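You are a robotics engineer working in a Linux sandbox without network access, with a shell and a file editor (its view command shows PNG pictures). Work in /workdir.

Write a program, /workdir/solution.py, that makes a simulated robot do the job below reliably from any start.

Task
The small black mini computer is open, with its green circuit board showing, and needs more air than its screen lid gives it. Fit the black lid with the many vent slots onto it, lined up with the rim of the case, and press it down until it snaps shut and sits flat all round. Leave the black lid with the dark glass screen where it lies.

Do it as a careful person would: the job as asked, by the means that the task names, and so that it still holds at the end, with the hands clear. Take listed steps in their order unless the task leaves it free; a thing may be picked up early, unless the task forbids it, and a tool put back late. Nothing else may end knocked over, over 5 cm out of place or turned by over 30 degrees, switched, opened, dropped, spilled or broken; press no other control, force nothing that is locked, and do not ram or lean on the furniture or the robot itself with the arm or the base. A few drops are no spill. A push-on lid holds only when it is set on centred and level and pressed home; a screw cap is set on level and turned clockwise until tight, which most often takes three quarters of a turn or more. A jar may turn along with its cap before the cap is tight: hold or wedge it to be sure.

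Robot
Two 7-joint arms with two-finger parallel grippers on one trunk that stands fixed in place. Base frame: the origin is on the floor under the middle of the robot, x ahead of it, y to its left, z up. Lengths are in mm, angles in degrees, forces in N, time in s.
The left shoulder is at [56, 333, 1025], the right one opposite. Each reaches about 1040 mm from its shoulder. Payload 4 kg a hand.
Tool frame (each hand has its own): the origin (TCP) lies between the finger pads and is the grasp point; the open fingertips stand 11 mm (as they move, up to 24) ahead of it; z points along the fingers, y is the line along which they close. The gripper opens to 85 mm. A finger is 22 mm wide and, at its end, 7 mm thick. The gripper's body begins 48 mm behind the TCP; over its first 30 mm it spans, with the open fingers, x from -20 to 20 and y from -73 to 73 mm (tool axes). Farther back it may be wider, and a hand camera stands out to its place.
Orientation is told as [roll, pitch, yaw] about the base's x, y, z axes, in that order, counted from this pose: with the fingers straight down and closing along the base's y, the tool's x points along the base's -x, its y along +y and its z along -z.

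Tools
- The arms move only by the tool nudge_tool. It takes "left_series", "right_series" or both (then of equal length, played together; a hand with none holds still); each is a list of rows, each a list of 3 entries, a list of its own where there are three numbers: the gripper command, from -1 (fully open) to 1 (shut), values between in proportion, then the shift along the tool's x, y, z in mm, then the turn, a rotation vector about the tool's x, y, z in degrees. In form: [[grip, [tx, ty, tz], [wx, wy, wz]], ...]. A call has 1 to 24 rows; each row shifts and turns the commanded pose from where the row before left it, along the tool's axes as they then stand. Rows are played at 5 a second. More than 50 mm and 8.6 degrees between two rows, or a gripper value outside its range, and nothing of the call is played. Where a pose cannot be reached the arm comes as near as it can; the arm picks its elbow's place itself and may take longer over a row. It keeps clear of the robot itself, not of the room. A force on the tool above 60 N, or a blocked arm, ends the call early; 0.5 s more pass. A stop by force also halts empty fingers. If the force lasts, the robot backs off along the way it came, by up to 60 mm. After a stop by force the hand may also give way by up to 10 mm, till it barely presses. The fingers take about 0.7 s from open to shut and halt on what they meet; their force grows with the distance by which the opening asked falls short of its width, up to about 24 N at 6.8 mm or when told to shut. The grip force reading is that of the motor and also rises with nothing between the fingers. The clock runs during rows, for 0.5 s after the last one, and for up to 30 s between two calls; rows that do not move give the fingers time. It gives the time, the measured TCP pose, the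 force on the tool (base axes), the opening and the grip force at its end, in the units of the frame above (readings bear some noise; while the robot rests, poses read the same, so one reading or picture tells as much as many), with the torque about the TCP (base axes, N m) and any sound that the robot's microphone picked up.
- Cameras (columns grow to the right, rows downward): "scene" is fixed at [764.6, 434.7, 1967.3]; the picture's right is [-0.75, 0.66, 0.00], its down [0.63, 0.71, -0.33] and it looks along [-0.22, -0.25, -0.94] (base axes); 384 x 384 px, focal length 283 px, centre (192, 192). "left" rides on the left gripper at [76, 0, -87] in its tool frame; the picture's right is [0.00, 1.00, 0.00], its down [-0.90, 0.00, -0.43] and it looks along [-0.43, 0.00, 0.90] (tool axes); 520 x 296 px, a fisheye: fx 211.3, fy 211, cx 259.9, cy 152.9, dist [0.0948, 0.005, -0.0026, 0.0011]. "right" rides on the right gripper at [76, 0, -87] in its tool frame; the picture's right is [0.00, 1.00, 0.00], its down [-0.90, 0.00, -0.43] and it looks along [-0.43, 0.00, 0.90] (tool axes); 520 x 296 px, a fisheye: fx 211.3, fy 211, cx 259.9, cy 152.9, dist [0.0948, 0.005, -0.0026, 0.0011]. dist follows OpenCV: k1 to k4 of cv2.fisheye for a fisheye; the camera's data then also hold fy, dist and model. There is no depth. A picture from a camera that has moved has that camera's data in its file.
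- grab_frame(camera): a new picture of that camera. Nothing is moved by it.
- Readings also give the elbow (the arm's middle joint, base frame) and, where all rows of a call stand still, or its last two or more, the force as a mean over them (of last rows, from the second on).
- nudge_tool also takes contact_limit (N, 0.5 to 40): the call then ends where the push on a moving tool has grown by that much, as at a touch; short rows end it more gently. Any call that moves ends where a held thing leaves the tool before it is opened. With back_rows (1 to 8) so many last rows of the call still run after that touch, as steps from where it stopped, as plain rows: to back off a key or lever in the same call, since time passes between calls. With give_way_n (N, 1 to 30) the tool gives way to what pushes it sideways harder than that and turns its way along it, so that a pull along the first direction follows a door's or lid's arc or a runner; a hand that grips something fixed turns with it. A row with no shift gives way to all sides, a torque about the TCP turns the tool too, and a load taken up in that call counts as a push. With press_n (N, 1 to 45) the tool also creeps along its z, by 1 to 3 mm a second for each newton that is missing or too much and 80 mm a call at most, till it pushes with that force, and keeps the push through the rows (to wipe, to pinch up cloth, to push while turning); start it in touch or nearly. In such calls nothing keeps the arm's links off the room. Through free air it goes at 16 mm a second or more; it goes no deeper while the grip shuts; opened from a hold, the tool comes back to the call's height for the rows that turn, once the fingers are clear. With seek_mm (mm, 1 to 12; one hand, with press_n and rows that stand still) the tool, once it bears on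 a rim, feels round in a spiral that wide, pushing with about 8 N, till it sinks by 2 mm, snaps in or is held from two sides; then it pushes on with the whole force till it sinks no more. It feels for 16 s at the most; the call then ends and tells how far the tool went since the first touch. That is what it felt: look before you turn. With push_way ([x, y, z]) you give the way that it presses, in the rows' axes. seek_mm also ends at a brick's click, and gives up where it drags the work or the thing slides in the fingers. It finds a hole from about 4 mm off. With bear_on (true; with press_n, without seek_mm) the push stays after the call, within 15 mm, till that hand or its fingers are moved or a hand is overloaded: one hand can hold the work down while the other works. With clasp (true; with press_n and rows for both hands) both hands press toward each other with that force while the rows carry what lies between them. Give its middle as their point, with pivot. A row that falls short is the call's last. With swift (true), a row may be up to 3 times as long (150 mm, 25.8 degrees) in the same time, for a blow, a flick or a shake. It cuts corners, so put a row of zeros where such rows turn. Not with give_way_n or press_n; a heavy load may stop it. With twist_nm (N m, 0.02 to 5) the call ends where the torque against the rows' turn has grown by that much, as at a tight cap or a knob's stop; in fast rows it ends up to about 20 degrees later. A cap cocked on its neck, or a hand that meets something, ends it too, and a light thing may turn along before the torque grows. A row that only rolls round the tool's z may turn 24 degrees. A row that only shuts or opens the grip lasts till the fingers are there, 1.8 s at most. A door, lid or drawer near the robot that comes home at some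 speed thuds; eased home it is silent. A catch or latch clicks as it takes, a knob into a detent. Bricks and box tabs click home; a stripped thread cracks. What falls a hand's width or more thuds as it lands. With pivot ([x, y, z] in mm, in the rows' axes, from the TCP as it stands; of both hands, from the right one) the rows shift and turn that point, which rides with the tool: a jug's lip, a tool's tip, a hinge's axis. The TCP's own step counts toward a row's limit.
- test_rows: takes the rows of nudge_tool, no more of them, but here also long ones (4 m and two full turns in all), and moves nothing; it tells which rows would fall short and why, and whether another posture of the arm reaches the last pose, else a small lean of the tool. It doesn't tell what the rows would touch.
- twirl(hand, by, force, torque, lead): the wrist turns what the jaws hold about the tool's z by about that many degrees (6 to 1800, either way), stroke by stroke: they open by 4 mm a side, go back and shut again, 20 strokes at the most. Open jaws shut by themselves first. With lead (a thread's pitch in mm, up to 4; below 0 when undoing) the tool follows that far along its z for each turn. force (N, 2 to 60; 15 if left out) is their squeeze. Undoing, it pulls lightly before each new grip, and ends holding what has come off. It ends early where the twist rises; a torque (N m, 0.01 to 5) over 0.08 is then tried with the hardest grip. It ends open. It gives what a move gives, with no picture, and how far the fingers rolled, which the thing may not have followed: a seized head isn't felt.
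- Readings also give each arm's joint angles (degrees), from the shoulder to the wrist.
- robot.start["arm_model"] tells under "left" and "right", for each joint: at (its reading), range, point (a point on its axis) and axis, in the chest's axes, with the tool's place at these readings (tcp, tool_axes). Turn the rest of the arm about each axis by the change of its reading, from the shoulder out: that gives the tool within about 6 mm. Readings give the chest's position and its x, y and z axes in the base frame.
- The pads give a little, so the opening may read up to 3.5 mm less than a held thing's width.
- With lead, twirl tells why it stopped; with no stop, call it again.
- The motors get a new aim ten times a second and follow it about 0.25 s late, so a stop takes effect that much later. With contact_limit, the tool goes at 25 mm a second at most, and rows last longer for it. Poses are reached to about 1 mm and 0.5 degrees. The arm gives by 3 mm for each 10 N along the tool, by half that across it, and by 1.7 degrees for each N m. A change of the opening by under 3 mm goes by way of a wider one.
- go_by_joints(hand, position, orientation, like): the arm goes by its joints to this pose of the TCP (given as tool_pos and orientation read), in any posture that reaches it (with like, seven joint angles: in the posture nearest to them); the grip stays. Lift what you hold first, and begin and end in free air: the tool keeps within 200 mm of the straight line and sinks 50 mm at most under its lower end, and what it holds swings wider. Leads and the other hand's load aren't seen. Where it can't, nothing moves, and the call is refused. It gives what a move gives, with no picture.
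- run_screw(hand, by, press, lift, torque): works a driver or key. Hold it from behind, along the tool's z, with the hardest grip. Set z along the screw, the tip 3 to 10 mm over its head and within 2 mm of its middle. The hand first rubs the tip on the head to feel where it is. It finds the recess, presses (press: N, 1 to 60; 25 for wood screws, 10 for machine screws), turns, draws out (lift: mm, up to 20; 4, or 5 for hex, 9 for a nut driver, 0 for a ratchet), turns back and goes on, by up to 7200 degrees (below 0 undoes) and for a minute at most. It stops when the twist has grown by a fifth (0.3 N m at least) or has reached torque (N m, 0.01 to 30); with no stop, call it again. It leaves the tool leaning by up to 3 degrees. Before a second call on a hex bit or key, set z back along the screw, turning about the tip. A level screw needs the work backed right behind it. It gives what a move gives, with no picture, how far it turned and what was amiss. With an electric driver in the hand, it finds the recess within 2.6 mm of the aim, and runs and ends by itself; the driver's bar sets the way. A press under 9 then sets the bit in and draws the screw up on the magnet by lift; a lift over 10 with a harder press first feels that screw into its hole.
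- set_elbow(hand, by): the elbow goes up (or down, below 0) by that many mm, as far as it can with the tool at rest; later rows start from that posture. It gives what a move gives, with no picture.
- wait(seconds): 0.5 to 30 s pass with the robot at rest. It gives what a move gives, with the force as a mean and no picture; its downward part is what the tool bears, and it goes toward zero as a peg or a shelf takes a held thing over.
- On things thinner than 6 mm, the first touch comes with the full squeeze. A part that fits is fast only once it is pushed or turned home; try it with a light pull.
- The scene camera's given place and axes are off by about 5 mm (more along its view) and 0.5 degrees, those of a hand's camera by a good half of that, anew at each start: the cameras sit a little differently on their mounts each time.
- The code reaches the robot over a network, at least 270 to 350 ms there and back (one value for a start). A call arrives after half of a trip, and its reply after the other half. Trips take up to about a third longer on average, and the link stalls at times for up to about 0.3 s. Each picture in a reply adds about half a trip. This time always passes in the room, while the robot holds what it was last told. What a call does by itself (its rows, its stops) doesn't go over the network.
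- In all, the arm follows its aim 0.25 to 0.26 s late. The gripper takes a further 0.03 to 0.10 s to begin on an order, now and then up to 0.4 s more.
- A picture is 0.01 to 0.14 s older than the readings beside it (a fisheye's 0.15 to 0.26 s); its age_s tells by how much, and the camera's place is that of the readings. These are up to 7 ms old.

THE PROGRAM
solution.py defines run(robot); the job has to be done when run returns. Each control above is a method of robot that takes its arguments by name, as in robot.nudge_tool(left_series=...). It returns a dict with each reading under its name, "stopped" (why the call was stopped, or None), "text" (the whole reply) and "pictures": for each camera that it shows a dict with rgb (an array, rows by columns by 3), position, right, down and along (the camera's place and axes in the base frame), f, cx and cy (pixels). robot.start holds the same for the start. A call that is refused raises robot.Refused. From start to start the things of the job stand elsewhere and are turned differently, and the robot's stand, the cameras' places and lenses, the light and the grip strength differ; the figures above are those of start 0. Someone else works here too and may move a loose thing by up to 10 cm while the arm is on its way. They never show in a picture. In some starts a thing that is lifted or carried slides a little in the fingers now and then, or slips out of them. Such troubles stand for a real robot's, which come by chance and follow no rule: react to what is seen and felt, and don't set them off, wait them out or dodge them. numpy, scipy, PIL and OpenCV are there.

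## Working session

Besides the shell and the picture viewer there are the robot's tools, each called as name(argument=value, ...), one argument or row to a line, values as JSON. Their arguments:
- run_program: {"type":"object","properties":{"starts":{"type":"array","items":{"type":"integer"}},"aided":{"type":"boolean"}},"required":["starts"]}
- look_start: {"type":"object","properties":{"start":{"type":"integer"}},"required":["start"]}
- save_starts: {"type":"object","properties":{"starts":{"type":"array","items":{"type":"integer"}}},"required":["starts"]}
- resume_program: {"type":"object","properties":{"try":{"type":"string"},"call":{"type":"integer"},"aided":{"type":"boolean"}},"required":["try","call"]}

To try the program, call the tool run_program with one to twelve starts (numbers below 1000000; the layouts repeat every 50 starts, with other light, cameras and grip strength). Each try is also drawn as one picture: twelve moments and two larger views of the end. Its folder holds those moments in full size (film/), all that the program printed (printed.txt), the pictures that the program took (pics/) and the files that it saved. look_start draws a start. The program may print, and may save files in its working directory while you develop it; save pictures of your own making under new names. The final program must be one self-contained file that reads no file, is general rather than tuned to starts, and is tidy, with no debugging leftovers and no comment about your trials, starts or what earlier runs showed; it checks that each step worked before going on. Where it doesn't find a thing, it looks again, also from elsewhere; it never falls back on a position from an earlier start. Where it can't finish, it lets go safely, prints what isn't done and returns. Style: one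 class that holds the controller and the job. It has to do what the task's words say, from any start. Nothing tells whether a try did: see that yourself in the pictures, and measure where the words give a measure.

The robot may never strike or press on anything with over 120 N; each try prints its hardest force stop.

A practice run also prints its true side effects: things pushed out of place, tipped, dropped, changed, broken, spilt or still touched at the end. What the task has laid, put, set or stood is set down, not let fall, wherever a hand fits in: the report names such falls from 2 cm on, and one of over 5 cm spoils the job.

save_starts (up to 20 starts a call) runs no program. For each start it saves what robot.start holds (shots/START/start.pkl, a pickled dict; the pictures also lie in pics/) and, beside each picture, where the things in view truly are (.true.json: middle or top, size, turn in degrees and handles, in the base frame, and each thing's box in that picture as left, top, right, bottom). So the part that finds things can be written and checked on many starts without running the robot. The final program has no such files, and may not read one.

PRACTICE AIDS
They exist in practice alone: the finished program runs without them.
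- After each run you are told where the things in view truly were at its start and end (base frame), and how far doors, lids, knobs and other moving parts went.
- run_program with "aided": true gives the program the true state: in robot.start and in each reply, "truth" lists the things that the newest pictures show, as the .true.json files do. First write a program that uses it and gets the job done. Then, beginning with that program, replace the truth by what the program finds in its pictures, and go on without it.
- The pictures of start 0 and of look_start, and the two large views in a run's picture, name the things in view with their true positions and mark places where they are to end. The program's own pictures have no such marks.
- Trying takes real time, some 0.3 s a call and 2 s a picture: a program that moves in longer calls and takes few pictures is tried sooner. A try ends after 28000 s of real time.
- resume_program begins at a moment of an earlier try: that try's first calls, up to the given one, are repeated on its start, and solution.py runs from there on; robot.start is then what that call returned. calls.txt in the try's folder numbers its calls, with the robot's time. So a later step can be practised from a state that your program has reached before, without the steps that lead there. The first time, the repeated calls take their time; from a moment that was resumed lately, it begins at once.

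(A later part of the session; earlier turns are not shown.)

run_program(
  starts=[1,2,3,5,6,9,10,19],
  aided=true,
)

```text
start 1: the program crashed; ended at 192 s after 92 calls; force stops 0; side effects: vent lid is still touched; picture: runs/010_start1/film.png
truly, at the start (base frame, mm): black mini computer middle [785.0, 315.0, 913.0], turned -150.0 degrees; perforated lid middle [705.0, 87.0, 907.0], turned 3.0 degrees; wide window lid middle [708.0, 96.0, 902.0], turned 179.0 degrees; vented lid middle [780.0, -200.0, 902.0], turned 0.0 degrees; ribbed camera lid middle [772.0, 88.0, 912.0], turned 2.0 degrees; camera box middle [772.0, 88.0, 907.0], turned 2.0 degrees
truly, at the end (base frame, mm): black mini computer middle [742.0, 294.0, 913.0], turned -150.0 degrees; vented lid middle [643.0, -14.0, 938.0], turned 0.0 degrees; perforated lid middle [705.0, 87.0, 907.0], turned 3.0 degrees; wide window lid middle [708.0, 96.0, 902.0], turned 179.0 degrees; ribbed camera lid middle [772.0, 88.0, 912.0], turned 2.0 degrees; camera box middle [772.0, 88.0, 907.0], turned 2.0 degrees; green controller board middle [811.0, 101.0, 902.0], turned 2.0 degrees; search key middle [842.0, 43.0, 913.0], slid to -0.0 (shut 0.0, open 1.0); desktop key middle [842.0, 55.0, 913.0], slid to -0.0 (shut 0.0, open 1.0); mail key middle [850.0, 43.0, 913.0], slid to -0.0 (shut 0.0, open 1.0); help key middle [843.0, 66.0, 913.0], slid to -0.0 (shut 0.0, open 1.0); web key middle [850.0, 55.0, 913.0], slid to -0.0 (shut 0.0, open 1.0); softer key middle [858.0, 43.0, 913.0], slid to -0.0 (shut 0.0, open 1.0); music key middle [851.0, 66.0, 913.0], slid to -0.0 (shut 0.0, open 1.0); mute key middle [858.0, 54.0, 913.0], slid to -0.0 (shut 0.0, open 1.0);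 last track key middle [866.0, 42.0, 913.0], slid to -0.0 (shut 0.0, open 1.0)
truly, parts that move: right click key slides from 0 (shut) to 1 (open) mm: -0 at the start, -0 to -0 on the way, -0 at the end; delete key slides from 0 (shut) to 1 (open) mm: -0 at the start, -0 to -0 on the way, -0 at the end; backspace key slides from 0 (shut) to 1 (open) mm: -0 at the start, -0 to -0 on the way, -0 at the end; f ten key slides from 0 (shut) to 1 (open) mm: -0 at the start, -0 to -0 on the way, -0 at the end; backslash key slides from 0 (shut) to 1 (open) mm: -0 at the start, -0 to -0 on the way, -0 at the end; zero key slides from 0 (shut) to 1 (open) mm: -0 at the start, -0 to -0 on the way, -0 at the end; left click key slides from 0 (shut) to 1 (open) mm: -0 at the start, -0 to -0 on the way, -0 at the end; top left unit drawer slides from 0 (shut) to 475 (open) mm: 0 at the start, 0 to 0 on the way, 0 at the end
                                                                                                                                                                                                                                                                                                                                                                                                                                                                                                                                                                                                                                                                                                                                                                                                                                                                                                                                                                                                                                                                                                                                                                                                                                                                                                                                                                                                                                                                                                                              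                                                                                                                                                                                    
Traceback (most recent call last):
  File "solution.py", line 1128, in run
    try: LidFitter(_Spy(robot)).run()
         ~~~~~~~~~~~~~~~~~~~~~~~~~~^^
  File "solution.py", line 1032, in run
    self.advance()
    ~~~~~~~~~~~~^^
  File "solution.py", line 1001, in advance
    self.fit_lid(able[0])
    ~~~~~~~~~~~~^^^^^^^^^
  File "solution.py", line 979, in fit_lid
    self.seat_lid(hand)
    ~~~~~~~~~~~~~^^^^^^
  File "solution.py", line 1119, in g
    r = f(self, *a, **k)
  File "solution.py", line 1058, in _dropping
    room = self.clearance()
TypeError: LidFitter.clearance() missing 1 required positional argument: 'box'

start 2: the program crashed; ended at 169 s after 76 calls; force stops 0; side effects: vent lid is still touched; picture: runs/010_start2/film.png
truly, at the start (base frame, mm): black mini computer middle [666.0, 97.0, 913.0], turned -109.0 degrees
truly, at the end (base frame, mm): black mini computer middle [666.0, 97.0, 913.0], turned -109.0 degrees; vented lid middle [647.0, -12.0, 936.0], turned -1.0 degrees; perforated lid middle [755.0, 87.0, 907.0], turned 3.0 degrees; wide window lid middle [758.0, 96.0, 902.0], turned 179.0 degrees; ribbed camera lid middle [822.0, 88.0, 912.0], turned 2.0 degrees; camera box middle [822.0, 88.0, 907.0], turned 2.0 degrees; green controller board middle [861.0, 101.0, 902.0], turned 2.0 degrees; search key middle [892.0, 43.0, 913.0], slid to -0.0 (shut 0.0, open 1.0); desktop key middle [892.0, 55.0, 913.0], slid to -0.0 (shut 0.0, open 1.0); help key middle [893.0, 66.0, 913.0], slid to -0.0 (shut 0.0, open 1.0); mail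 key middle [900.0, 43.0, 913.0], slid to -0.0 (shut 0.0, open 1.0); web key middle [900.0, 55.0, 913.0], slid to -0.0 (shut 0.0, open 1.0); music key middle [901.0, 66.0, 913.0], slid to -0.0 (shut 0.0, open 1.0); softer key middle [908.0, 43.0, 913.0], slid to -0.0 (shut 0.0, open 1.0); mute key middle [908.0, 54.0, 913.0], slid to -0.0 (shut 0.0, open 1.0); louder key middle [909.0, 66.0, 913.0], slid to -0.0 (shut 0.0, open 1.0)
truly, parts that move: top left unit drawer slides from 0 (shut) to 475 (open) mm: 0 at the start, 0 to 0 on the way, 0 at the end; keyboard power switch slides from 0 (shut) to 4 (open) mm: -0 at the start, -0 to -0 on the way, -0 at the end; right click key slides from 0 (shut) to 1 (open) mm: -0 at the start, -0 to -0 on the way, -0 at the end; help key slides from 0 (shut) to 1 (open) mm: -0 at the start, -0 to -0 on the way, -0 at the end; ok key slides from 0 (shut) to 1 (open) mm: -0 at the start, -0 to -0 on the way, -0 at the end; desktop key slides from 0 (shut) to 1 (open) mm: -0 at the start, -0 to -0 on the way, -0 at the end; end key slides from 0 (shut) to 1 (open) mm: -0 at the start, -0 to -0 on the way, -0 at the end; music key slides from 0 (shut) to 1 (open) mm: -0 at the start, -0 to -0 on the way, -0 at the end
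                                                                                                                                                                                                                                                                                                                                                                                                                                                                                                                                                                                                                                                                                                                                                                                                                                                                                                                                                                                                                                                                                                                                                                                                                                                                                                                                                                                                                                                                                                                                                                                                                                                                                                                  
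Traceback (most recent call last):
  File "solution.py", line 1128, in run
    try: LidFitter(_Spy(robot)).run()
         ~~~~~~~~~~~~~~~~~~~~~~~~~~^^
  File "solution.py", line 1032, in run
    self.advance()
    ~~~~~~~~~~~~^^
  File "solution.py", line 1001, in advance
    self.fit_lid(able[0])
    ~~~~~~~~~~~~^^^^^^^^^
  File "solution.py", line 979, in fit_lid
    self.seat_lid(hand)
    ~~~~~~~~~~~~~^^^^^^
  File "solution.py", line 1119, in g
    r = f(self, *a, **k)
  File "solution.py", line 1058, in _dropping
    room = self.clearance()
TypeError: LidFitter.clearance() missing 1 required positional argument: 'box'

start 3: the program crashed; ended at 248 s after 116 calls; force stops 0; side effects: vent lid is still touched; picture: runs/010_start3/film.png
truly, at the start (base frame, mm): black mini computer middle [754.0, 370.0, 913.0], turned 59.0 degrees
truly, at the end (base frame, mm): black mini computer middle [728.0, 459.0, 913.0], turned 58.0 degrees; vented lid middle [610.0, 70.0, 939.0], turned 0.0 degrees; perforated lid middle [705.0, 87.0, 907.0], turned 3.0 degrees; wide window lid middle [708.0, 96.0, 902.0], turned 179.0 degrees; ribbed camera lid middle [772.0, 88.0, 912.0], turned 2.0 degrees; camera box middle [772.0, 88.0, 907.0], turned 2.0 degrees; antenna lead middle [791.0, 155.0, 902.0]; green controller board middle [811.0, 101.0, 902.0], turned 2.0 degrees; blue computer board middle [780.0, 199.0, 909.0], turned -2.0 degrees; keyboard power switch middle [835.0, 123.0, 906.0], slid to -0.0 (shut 0.0, open 4.0); help key middle [843.0, 66.0, 913.0], slid to -0.0 (shut 0.0, open 1.0); desktop key middle [842.0, 55.0, 913.0], slid to -0.0 (shut 0.0, open 1.0); search key middle [842.0, 43.0, 913.0], slid to -0.0 (shut 0.0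, open 1.0); music key middle [851.0, 66.0, 913.0], slid to -0.0 (shut 0.0, open 1.0); web key middle [850.0, 55.0, 913.0], slid to -0.0 (shut 0.0, open 1.0); mail key middle [850.0, 43.0, 913.0], slid to -0.0 (shut 0.0, open 1.0)
truly, parts that move: delete key slides from 0 (shut) to 1 (open) mm: -0 at the start, -0 to -0 on the way, -0 at the end; right click key slides from 0 (shut) to 1 (open) mm: -0 at the start, -0 to -0 on the way, -0 at the end; backspace key slides from 0 (shut) to 1 (open) mm: -0 at the start, -0 to -0 on the way, -0 at the end; f ten key slides from 0 (shut) to 1 (open) mm: -0 at the start, -0 to -0 on the way, -0 at the end; backslash key slides from 0 (shut) to 1 (open) mm: -0 at the start, -0 to -0 on the way, -0 at the end; left click key slides from 0 (shut) to 1 (open) mm: -0 at the start, -0 to -0 on the way, -0 at the end; reset button slides from 0 (shut) to 0 (open) mm: -0 at the start, -0 to -0 on the way, -0 at the end; top left unit drawer slides from 0 (shut) to 475 (open) mm: 0 at the start, 0 to 0 on the way, 0 at the end
                                                                                                                                                                                                                                                                                                                                                                                                                                                                                                                                                                                                                                                                                                                                                                                                                                                                                                                                                                                                                                                                                                                                                                                                                                                                                                                                                                  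                                                                                                                                                                                                                                                                                                                                                
Traceback (most recent call last):
  File "solution.py", line 1128, in run
    try: LidFitter(_Spy(robot)).run()
         ~~~~~~~~~~~~~~~~~~~~~~~~~~^^
  File "solution.py", line 1032, in run
    self.advance()
    ~~~~~~~~~~~~^^
  File "solution.py", line 1001, in advance
    self.fit_lid(able[0])
    ~~~~~~~~~~~~^^^^^^^^^
  File "solution.py", line 979, in fit_lid
    self.seat_lid(hand)
    ~~~~~~~~~~~~~^^^^^^
  File "solution.py", line 1119, in g
    r = f(self, *a, **k)
  File "solution.py", line 1058, in _dropping
    room = self.clearance()
TypeError: LidFitter.clearance() missing 1 required positional argument: 'box'

start 5: the program crashed; ended at 165 s after 78 calls; force stops 0; side effects: vent lid is still touched; picture: runs/010_start5/film.png
truly, at the start (base frame, mm): black mini computer middle [650.0, 274.0, 913.0], turned -42.0 degrees
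truly, at the end (base frame, mm): black mini computer middle [650.0, 274.0, 913.0], turned -42.0 degrees; vented lid middle [617.0, 1.0, 935.0], turned 1.0 degrees; perforated lid middle [705.0, 37.0, 907.0], turned 3.0 degrees; wide window lid middle [708.0, 46.0, 902.0], turned 179.0 degrees; ribbed camera lid middle [772.0, 38.0, 912.0], turned 2.0 degrees; camera box middle [772.0, 38.0, 907.0], turned 2.0 degrees; green controller board middle [811.0, 51.0, 902.0], turned 2.0 degrees; search key middle [842.0, -7.0, 913.0], slid to -0.0 (shut 0.0, open 1.0); desktop key middle [842.0, 5.0, 913.0], slid to -0.0 (shut 0.0, open 1.0); help key middle [843.0, 16.0, 913.0], slid to -0.0 (shut 0.0, open 1.0); blue computer board middle [780.0, 149.0, 909.0], turned -2.0 degrees; keyboard power switch middle [835.0, 73.0, 906.0], slid to -0.0 (shut 0.0, open 4.0); mail key middle [850.0, -7.0, 913.0], slid to -0.0 (shut 0.0, open 1.0); web key middle [850.0, 5.0, 913.0], slid to -0.0 (shut 0.0, open 1.0); music key middle [851.0, 16.0, 913.0], slid to -0.0 (shut 0.0, open 1.0); ok key middle [852.0, 41.0, 913.0], slid to -0.0 (shut 0.0, open 1.0)
truly, parts that move: keyboard power switch slides from 0 (shut) to 4 (open) mm: -0 at the start, -0 to -0 on the way, -0 at the end; board power button slides from 0 (shut) to 0 (open) mm: -0 at the start, -0 to -0 on the way, -0 at the end; right click key slides from 0 (shut) to 1 (open) mm: -0 at the start, -0 to -0 on the way, -0 at the end; delete key slides from 0 (shut) to 1 (open) mm: -0 at the start, -0 to -0 on the way, -0 at the end; f ten key slides from 0 (shut) to 1 (open) mm: -0 at the start, -0 to -0 on the way, -0 at the end; backspace key slides from 0 (shut) to 1 (open) mm: -0 at the start, -0 to -0 on the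 way, -0 at the end; search key slides from 0 (shut) to 1 (open) mm: -0 at the start, -0 to -0 on the way, -0 at the end; top left unit drawer slides from 0 (shut) to 475 (open) mm: 0 at the start, 0 to 0 on the way, 0 at the end
                                                                                                                                                                                                                                                                                                                                                                                                                                                                                                                                                                                                                                                                                                                                                                                                                                                                                                                                                                                                                                                                                                                                                                                                                                                                                                                                                                                                                                                                                                                                                                                                                                                                                                                  
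Traceback (most recent call last):
  File "solution.py", line 1128, in run
    try: LidFitter(_Spy(robot)).run()
         ~~~~~~~~~~~~~~~~~~~~~~~~~~^^
  File "solution.py", line 1032, in run
    self.advance()
    ~~~~~~~~~~~~^^
  File "solution.py", line 1001, in advance
    self.fit_lid(able[0])
    ~~~~~~~~~~~~^^^^^^^^^
  File "solution.py", line 979, in fit_lid
    self.seat_lid(hand)
    ~~~~~~~~~~~~~^^^^^^
  File "solution.py", line 1119, in g
    r = f(self, *a, **k)
  File "solution.py", line 1058, in _dropping
    room = self.clearance()
TypeError: LidFitter.clearance() missing 1 required positional argument: 'box'

start 6: the program crashed; ended at 189 s after 89 calls; force stops 0; side effects: vent lid is still touched; picture: runs/010_start6/film.png
truly, at the start (base frame, mm): black mini computer middle [593.0, 11.0, 913.0], turned 83.0 degrees; perforated lid middle [655.0, 137.0, 907.0], turned 3.0 degrees; wide window lid middle [658.0, 146.0, 902.0], turned 179.0 degrees; ribbed camera lid middle [722.0, 138.0, 912.0], turned 2.0 degrees; camera box middle [722.0, 138.0, 907.0], turned 2.0 degrees
truly, at the end (base frame, mm): black mini computer middle [529.0, 34.0, 913.0], turned 83.0 degrees; vented lid middle [713.0, -151.0, 934.0], turned 0.0 degrees; screen lid middle [900.0, -70.0, 902.0], turned 0.0 degrees; crumb middle [536.0, 376.0, 901.0], turned 20.0 degrees; ribbed camera lid middle [722.0, 138.0, 912.0], turned 2.0 degrees; camera box middle [722.0, 138.0, 907.0], turned 2.0 degrees; perforated lid middle [655.0, 137.0, 907.0], turned 3.0 degrees; wide window lid middle [658.0, 146.0, 902.0], turned 179.0 degrees; green controller board middle [761.0, 151.0, 902.0], turned 2.0 degrees; mini keyboard middle [830.0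, 147.0, 906.0], turned 88.0 degrees; blue usb cable middle [936.0, 91.0, 903.0]; space key middle [867.0, 146.0, 913.0], slid to -0.0 (shut 0.0, open 1.0); left click key middle [820.0, 170.0, 913.0], slid to -0.0 (shut 0.0, open 1.0); ribbed blue plug middle [890.0, 158.0, 904.0], turned -15.0 degrees; small screwdriver middle [930.0, 133.0, 903.0], turned -174.0 degrees; blue computer board middle [730.0, 249.0, 909.0], turned -2.0 degrees
truly, parts that move: left click key slides from 0 (shut) to 1 (open) mm: -0 at the start, -0 to -0 on the way, -0 at the end; top left unit drawer slides from 0 (shut) to 475 (open) mm: 0 at the start, 0 to 0 on the way, 0 at the end; space key slides from 0 (shut) to 1 (open) mm: -0 at the start, -0 to -0 on the way, -0 at the end; search key slides from 0 (shut) to 1 (open) mm: -0 at the start, -0 to -0 on the way, -0 at the end; desktop key slides from 0 (shut) to 1 (open) mm: -0 at the start, -0 to -0 on the way, -0 at the end; help key slides from 0 (shut) to 1 (open) mm: -0 at the start, -0 to -0 on the way, -0 at the end; mail key slides from 0 (shut) to 1 (open) mm: -0 at the start, -0 to -0 on the way, -0 at the end; web key slides from 0 (shut) to 1 (open) mm: -0 at the start, -0 to -0 on the way, -0 at the end
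                                                                                                                                                                                                                                                                                                                                                                                                                                                                                                                                                                                                                                                                                                                                                                                                                                                                                                                                                                                                                                                                                                                                                                                                                                                                                                                                                                                                                                                                                                                                                                                                                                                                                                                  
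Traceback (most recent call last):
  File "solution.py", line 1128, in run
    try: LidFitter(_Spy(robot)).run()
         ~~~~~~~~~~~~~~~~~~~~~~~~~~^^
  File "solution.py", line 1032, in run
    self.advance()
    ~~~~~~~~~~~~^^
  File "solution.py", line 1001, in advance
    self.fit_lid(able[0])
    ~~~~~~~~~~~~^^^^^^^^^
  File "solution.py", line 979, in fit_lid
    self.seat_lid(hand)
    ~~~~~~~~~~~~~^^^^^^
  File "solution.py", line 1119, in g
    r = f(self, *a, **k)
  File "solution.py", line 1058, in _dropping
    room = self.clearance()
TypeError: LidFitter.clearance() missing 1 required positional argument: 'box'

start 9: the program crashed; ended at 154 s after 73 calls; force stops 0; side effects: vent lid is still touched; picture: runs/010_start9/film.png
truly, at the start (base frame, mm): black mini computer middle [613.0, 103.0, 913.0], turned 154.0 degrees; perforated lid middle [705.0, 37.0, 907.0], turned 3.0 degrees; wide window lid middle [708.0, 46.0, 902.0], turned 179.0 degrees; ribbed camera lid middle [772.0, 38.0, 912.0], turned 2.0 degrees; blue computer board middle [780.0, 149.0, 909.0], turned -2.0 degrees; camera box middle [772.0, 38.0, 907.0], turned 2.0 degrees; vented lid middle [780.0, -250.0, 902.0], turned 0.0 degrees; green controller board middle [811.0, 51.0, 902.0], turned 2.0 degrees; antenna middle [822.0, 145.0, 902.0], turned -12.0 degrees
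truly, at the end (base frame, mm): black mini computer middle [613.0, 103.0, 913.0], turned 154.0 degrees; vented lid middle [628.0, -42.0, 935.0], turned 0.0 degrees; perforated lid middle [705.0, 37.0, 907.0], turned 3.0 degrees; wide window lid middle [708.0, 46.0, 902.0], turned 179.0 degrees; ribbed camera lid middle [772.0, 38.0, 912.0], turned 2.0 degrees; camera box middle [772.0, 38.0, 907.0], turned 2.0 degrees; green controller board middle [811.0, 51.0, 902.0], turned 2.0 degrees; search key middle [842.0, -7.0, 913.0], slid to -0.0 (shut 0.0, open 1.0); desktop key middle [842.0, 5.0, 913.0], slid to -0.0 (shut 0.0, open 1.0); help key middle [843.0, 16.0, 913.0], slid to -0.0 (shut 0.0, open 1.0); mail key middle [850.0, -7.0, 913.0], slid to -0.0 (shut 0.0, open 1.0); web key middle [850.0, 5.0, 913.0], slid to -0.0 (shut 0.0, open 1.0); music key middle [851.0, 16.0, 913.0], slid to -0.0 (shut 0.0, open 1.0); softer key middle [858.0, -7.0, 913.0], slid to -0.0 (shut 0.0, open 1.0); mute key middle [858.0, 4.0, 913.0], slid to -0.0 (shut 0.0, open 1.0); louder key middle [859.0, 16.0, 913.0], slid to -0.0 (shut 0.0, open 1.0)
truly, parts that move: ok key slides from 0 (shut) to 1 (open) mm: -0 at the start, -0 to -0 on the way, -0 at the end; right click key slides from 0 (shut) to 1 (open) mm: -0 at the start, -0 to -0 on the way, -0 at the end; end key slides from 0 (shut) to 1 (open) mm: -0 at the start, -0 to -0 on the way, -0 at the end; help key slides from 0 (shut) to 1 (open) mm: -0 at the start, -0 to -0 on the way, -0 at the end; left click key slides from 0 (shut) to 1 (open) mm: -0 at the start, -0 to -0 on the way, -0 at the end; desktop key slides from 0 (shut) to 1 (open) mm: -0 at the start, -0 to -0 on the way, -0 at the end; search key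 slides from 0 (shut) to 1 (open) mm: -0 at the start, -0 to -0 on the way, -0 at the end; music key slides from 0 (shut) to 1 (open) mm: -0 at the start, -0 to -0 on the way, -0 at the end
                                                                                                                                                                                                                                                                                                                                                                                                                                                                                                                                                                                                                                                                                                                                                                                                                                                                                                                                                                                                                                                                                                                                                                                                                                                                                                                                                                                                                                                                                                                                                                                                                                                                                                                  
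Traceback (most recent call last):
  File "solution.py", line 1128, in run
    try: LidFitter(_Spy(robot)).run()
         ~~~~~~~~~~~~~~~~~~~~~~~~~~^^
  File "solution.py", line 1032, in run
    self.advance()
    ~~~~~~~~~~~~^^
  File "solution.py", line 1001, in advance
    self.fit_lid(able[0])
    ~~~~~~~~~~~~^^^^^^^^^
  File "solution.py", line 979, in fit_lid
    self.seat_lid(hand)
    ~~~~~~~~~~~~~^^^^^^
  File "solution.py", line 1119, in g
    r = f(self, *a, **k)
  File "solution.py", line 1058, in _dropping
    room = self.clearance()
TypeError: LidFitter.clearance() missing 1 required positional argument: 'box'

start 10: the program crashed; ended at 216 s after 97 calls; force stops 0; side effects: vent lid is still touched; picture: runs/010_start10/film.png
truly, at the start (base frame, mm): black mini computer middle [756.0, 345.0, 913.0], turned 22.0 degrees
truly, at the end (base frame, mm): black mini computer middle [744.0, 316.0, 913.0], turned 21.0 degrees; vented lid middle [647.0, -11.0, 937.0], turned 0.0 degrees; perforated lid middle [705.0, 87.0, 907.0], turned 3.0 degrees; wide window lid middle [708.0, 96.0, 902.0], turned 179.0 degrees; ribbed camera lid middle [772.0, 88.0, 912.0], turned 2.0 degrees; camera box middle [772.0, 88.0, 907.0], turned 2.0 degrees; green controller board middle [811.0, 101.0, 902.0], turned 2.0 degrees; search key middle [842.0, 43.0, 913.0], slid to -0.0 (shut 0.0, open 1.0); desktop key middle [842.0, 55.0, 913.0], slid to -0.0 (shut 0.0, open 1.0); mail key middle [850.0, 43.0, 913.0], slid to -0.0 (shut 0.0, open 1.0); help key middle [843.0, 66.0, 913.0], slid to -0.0 (shut 0.0, open 1.0); web key middle [850.0, 55.0, 913.0], slid to -0.0 (shut 0.0, open 1.0); softer key middle [858.0, 43.0, 913.0],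 slid to -0.0 (shut 0.0, open 1.0); music key middle [851.0, 66.0, 913.0], slid to -0.0 (shut 0.0, open 1.0); mute key middle [858.0, 54.0, 913.0], slid to -0.0 (shut 0.0, open 1.0); last track key middle [866.0, 42.0, 913.0], slid to -0.0 (shut 0.0, open 1.0)
truly, parts that move: right click key slides from 0 (shut) to 1 (open) mm: -0 at the start, -0 to -0 on the way, -0 at the end; delete key slides from 0 (shut) to 1 (open) mm: -0 at the start, -0 to -0 on the way, -0 at the end; backspace key slides from 0 (shut) to 1 (open) mm: -0 at the start, -0 to -0 on the way, -0 at the end; f ten key slides from 0 (shut) to 1 (open) mm: -0 at the start, -0 to -0 on the way, -0 at the end; backslash key slides from 0 (shut) to 1 (open) mm: -0 at the start, -0 to -0 on the way, -0 at the end; zero key slides from 0 (shut) to 1 (open) mm: -0 at the start, -0 to -0 on the way, -0 at the end; left click key slides from 0 (shut) to 1 (open) mm: -0 at the start, -0 to -0 on the way, -0 at the end; reset button slides from 0 (shut) to 0 (open) mm: -0 at the start, -0 to -0 on the way, -0 at the end
                                                                                                                                                                                                                                                                                                                                                                                                                                                                                                                                                                                                                                                                                                                                                                                                                                                                                                                                                                                                                                                                                                                                                                                                                                                                                                                                              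                                                                                                                                                                                                                                                                                                                                                                    
Traceback (most recent call last):
  File "solution.py", line 1128, in run
    try: LidFitter(_Spy(robot)).run()
         ~~~~~~~~~~~~~~~~~~~~~~~~~~^^
  File "solution.py", line 1032, in run
    self.advance()
    ~~~~~~~~~~~~^^
  File "solution.py", line 1001, in advance
    self.fit_lid(able[0])
    ~~~~~~~~~~~~^^^^^^^^^
  File "solution.py", line 979, in fit_lid
    self.seat_lid(hand)
    ~~~~~~~~~~~~~^^^^^^
  File "solution.py", line 1119, in g
    r = f(self, *a, **k)
  File "solution.py", line 1058, in _dropping
    room = self.clearance()
TypeError: LidFitter.clearance() missing 1 required positional argument: 'box'

start 19: the program crashed; ended at 62 s after 28 calls; force stops 0; side effects: vent lid is still touched; picture: runs/010_start19/film.png
truly, at the start (base frame, mm): black mini computer middle [599.0, -20.0, 913.0], turned 80.0 degrees; perforated lid middle [655.0, 87.0, 907.0], turned 3.0 degrees; wide window lid middle [658.0, 96.0, 902.0], turned 179.0 degrees; vented lid middle [730.0, -200.0, 902.0], turned 0.0 degrees
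truly, at the end (base frame, mm): black mini computer middle [599.0, -20.0, 913.0], turned 80.0 degrees; vented lid middle [729.0, -199.0, 936.0], turned 0.0 degrees; screen lid middle [900.0, -120.0, 902.0], turned 0.0 degrees; ribbed camera lid middle [722.0, 88.0, 912.0], turned 2.0 degrees; camera box middle [722.0, 88.0, 907.0], turned 2.0 degrees; perforated lid middle [655.0, 87.0, 907.0], turned 3.0 degrees; green controller board middle [761.0, 101.0, 902.0], turned 2.0 degrees; wide window lid middle [658.0, 96.0, 902.0], turned 179.0 degrees; mini keyboard middle [830.0, 97.0, 906.0], turned 88.0 degrees; blue usb cable middle [936.0, 41.0, 903.0]; second left unit drawer middle [770.0, -63.0, 636.0], slid to 0.0 (shut 0.0, open 475.0); ribbed blue plug middle [890.0, 108.0, 904.0], turned -15.0 degrees; small screwdriver middle [930.0, 83.0, 903.0], turned -174.0 degrees; printed display plug middle [906.0, 157.0, 904.0], turned -172.0 degrees; blue computer board middle [730.0, 199.0, 909.0], turned -2.0 degrees; wireless dongle middle [790.0, 209.0, 904.0], turned 1.0 degrees
truly, parts that move: top left unit drawer slides from 0 (shut) to 475 (open) mm: 0 at the start, 0 to 0 on the way, 0 at the end; search key slides from 0 (shut) to 1 (open) mm: -0 at the start, -0 to -0 on the way, -0 at the end; desktop key slides from 0 (shut) to 1 (open) mm: -0 at the start, -0 to -0 on the way, -0 at the end; mail key slides from 0 (shut) to 1 (open) mm: -0 at the start, -0 to -0 on the way, -0 at the end; help key slides from 0 (shut) to 1 (open) mm: -0 at the start, -0 to -0 on the way, -0 at the end; web key slides from 0 (shut) to 1 (open) mm: -0 at the start, -0 to -0 on the way, -0 at the end; softer key slides from 0 (shut) to 1 (open) mm: -0 at the start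, -0 to -0 on the way, -0 at the end; mute key slides from 0 (shut) to 1 (open) mm: -0 at the start, -0 to -0 on the way, -0 at the end
                                                                                                                                                                                                                                                                                                                                                                                                                                                                                                                                                                                                                                                                                                                                                                                                                                                                                                                                                                                                                                                                                                                                                                                                                                                                                                                                                                                                                                                                                                                                                                                                                                                                                                                  
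Traceback (most recent call last):
  File "solution.py", line 1128, in run
    try: LidFitter(_Spy(robot)).run()
         ~~~~~~~~~~~~~~~~~~~~~~~~~~^^
  File "solution.py", line 1032, in run
    self.advance()
    ~~~~~~~~~~~~^^
  File "solution.py", line 1001, in advance
    self.fit_lid(able[0])
    ~~~~~~~~~~~~^^^^^^^^^
  File "solution.py", line 979, in fit_lid
    self.seat_lid(hand)
    ~~~~~~~~~~~~~^^^^^^
  File "solution.py", line 1119, in g
    r = f(self, *a, **k)
  File "solution.py", line 1058, in _dropping
    room = self.clearance()
TypeError: LidFitter.clearance() missing 1 required positional argument: 'box'
```

```bash
cd /workdir && ls . dev runs | head -100 && wc -l dev/*.py && cat dev/drops.py && cat dev/debug.py && cat dev/ev.sh dev/pr.sh dev/edit.py
```

```text
.:
dev
pics
runs
shots
solution.py
start0

dev:
base.py
debug.py
drops.py
edit.py
ev.sh
kin.py
load.py
main.py
main_v1.py
main_v2.py
mkset.py
mont.py
plantest.py
pr.sh
showfit.py
vis.py

runs:
003_start19
004_start19
005_start6
006_start6
007_start1
008_start0
008_start11
008_start19
008_start2
008_start4
008_start9
009_start10
009_start19
009_start2
009_start3
009_start5
009_start6
009_start7
009_start9
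010_start1
010_start10
010_start19
010_start2
010_start3
010_start5
010_start6
010_start9
    51 dev/base.py
    63 dev/debug.py
    19 dev/drops.py
    11 dev/edit.py
    41 dev/kin.py
    11 dev/load.py
  1049 dev/main.py
   817 dev/main_v1.py
   961 dev/main_v2.py
    18 dev/mkset.py
    17 dev/mont.py
    30 dev/plantest.py
    40 dev/showfit.py
   159 dev/vis.py
  3287 total


# ======== development only: let the lid go at random places round the case, to practise recovery ========
_seat = LidFitter.seat_lid; _drops = [4]
def _dropping(self, hand):
    if _drops[0] <= 0: return _seat(self, hand)
    _drops[0] -= 1
    rng = np.random.default_rng(int(abs(self.case.position[0] * 1000)) + _drops[0])
    room = self.clearance()
    for _ in range(200):
        off = rng.uniform(8, 75) * heading(rng.uniform(0, 360)); p = self.case.position + self.case.axes @ off
        if self.reaches(hand, p) and not self.crowding(room, p[None], 50).any(): break
    dy = rng.choice([0, 0, rng.uniform(-30, 30)])
    print('DROPTEST', off, round(dy))
    self.carry(hand, p, yaw_of(self.case) + dy)
    self.lid, self.held, self.lost_at = None, None, self.tool(hand).position
    self.set_opening(hand, ASTRIDE)
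    raise RuntimeError('test drop')
LidFitter.seat_lid = _dropping


# ======== development logging ========
import pickle, time
np.set_printoptions(precision=1, suppress=True, linewidth=200)
def _b(b):
    if b is None: return 'None'
    return f"{'C' if b.size[2] > 20 else 'L'}{b.position} yaw {yaw_of(b):.1f} tilt {tilt_of(b):.1f}"
_truth = {}
class _Spy:
    def __init__(s, r): s.r = r; s.start = r.start; s.Refused = r.Refused; s.n = 0
    def __getattr__(s, name):
        def call(**k):
            L = getattr(s.r, name)(**k); s.n += 1
            if name == 'grab_frame':
                t = {x['name']: x for x in L.get('truth', [])}
                _truth.update({n: t[n] for n in ('black mini computer', 'vented lid') if n in t})
                print(f"  #{s.n} pic {k['camera']}", *[f"TRUE {n[0]} {t[n]['centre']} {t[n].get('yaw')} t{t[n].get('tilt')} {t[n]['foot_top_z']}" for n in ('black mini computer', 'vented lid') if n in t])
            elif name != 'test_rows':
                h = k.get('hand') or ('left' if 'left_series' in k else 'right')
                o = {a: b for a, b in k.items() if a in ('contact_limit', 'press_n')}
                extra = {a: b for a, b in L.items() if a == 'heard' or 'out of reach' in a}
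                print(f"  #{s.n} {L['clock']} {name[:5]} {h[0]} {o or ''} {L[h+'_tool_pos']} {L[h+'_orientation']} F{L[h+'_wrist_force']} gap {L[h+'_finger_gap']} {extra or ''} {(L['stopped'] or '')[:100]}")
            return L
        return call
_fit = fit_box; _fits = locate_lid; _log = []; _imgs = []
def _pack(views): return [tuple(v._replace(rgb=_key(v.rgb), grey=None, grooves=None, blind=[tuple(b) for b in v.blind])) for v in views]
def fit_box(views, guess, freedom, mount_freedom=FIXED):
    r = _fit(views, guess, freedom, mount_freedom)
    print(f"     fit{len(_log)} x{len(views)} {_b(r[0])} share {r[2]:.2f}", f"mount {np.round(r[1], 2).tolist()}" if mount_freedom.any() else '')
    _log.append((_pack(views), tuple(guess), freedom, mount_freedom, tuple(r[0]), r[2], dict(_truth)))
    return r
def locate_lid(view, place):
    r = _fits(view, place); g = lying(LID, place, 0); m = slot_match(view, r) if r else 0
    print(f"     fit{len(_log)} locate {_b(r)} match {m:.2f}")
    _log.append((_pack([view]), tuple(g), None, None, tuple(r or g), m, dict(_truth)))
    return r
_vents = vents
def vents(views, box):
    r = _vents(views, box)
    if len(views) > 1: print('     vents', [round(float(_vents([v], box)), 2) for v in views])
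    return r
def _key(rgb):
    for i, x in enumerate(_imgs):
        if x is rgb: return i
    _imgs.append(rgb); return len(_imgs) - 1
def _trace(name):
    f = getattr(LidFitter, name)
    def g(self, *a, **k):
        print(name.upper(), *[_b(x) if isinstance(x, Box) else x for x in a if not isinstance(x, (list, View, Pose)) and not callable(x)])
        r = f(self, *a, **k)
        if name == 'see_held': print('     held', np.round(self.held.position, 2).tolist(), turn_of(upright(90).T @ self.held.axes))
        elif r is not None: print('    ', name, '->', _b(r) if isinstance(r, Box) else np.round(r, 2))
        return r
    setattr(LidFitter, name, g)
for _n in 'survey inspect inspect_raised free_lid move_case slide take_lid carry lower_lid seat_lid press_at press_lid see_held lay_aside'.split():
    if hasattr(LidFitter, _n): _trace(_n)
def run(robot):
    t0 = time.process_time()
    try: LidFitter(_Spy(robot)).run()
    finally:
        pickle.dump((_log, [x.astype(np.float16) for x in _imgs]), open('fits.pkl', 'wb'))
        print('cpu', round(time.process_time() - t0, 1)); print(' ' * 2500)
# story of a run: events only
bash /workdir/dev/pr.sh $1 | awk '/TRUE v/{sub(/.*TRUE v/,"v"); t=$0; next} /^(DROPTEST|Setback|FREE_LID|MOVE_CASE| slide ->|TAKE_LID|PULL_NEARER|LAY_ASIDE|PRESS_LID|Not done|The vented|The hands|PUT_BACK|Traceback)|heard|press_at ->/{s=$0; if(/heard/){sub(/.*\{heard/,"heard",s)}; print NR": "substr(s,1,70) (t!=l ? "  |"t : ""); l=t}'
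sed -E "s/\.0\b//g; s/'//g; s/, /,/g; s/ +/ /g; s/stopped in row ([0-9]+) \(\w+ hand\): the force on the tool changed.*(\{.*)?/TOUCH\1/; s/contact_limit: /cl/; s/nudge //" $1/printed.txt | cut -c1-200
s=open('/workdir/dev/main.py').read()
def rep(a,b,cnt=1):
    global s
    assert s.count(a)>=1, a
    s=s.replace(a,b) if cnt==0 else s.replace(a,b,cnt)
def between(a,b,new):
    global s
    i=s.index(a); j=s.index(b,i)
    s=s[:i]+new+s[j:]
def save():
    compile(s,'main','exec'); open('/workdir/dev/main.py','w').write(s)
```

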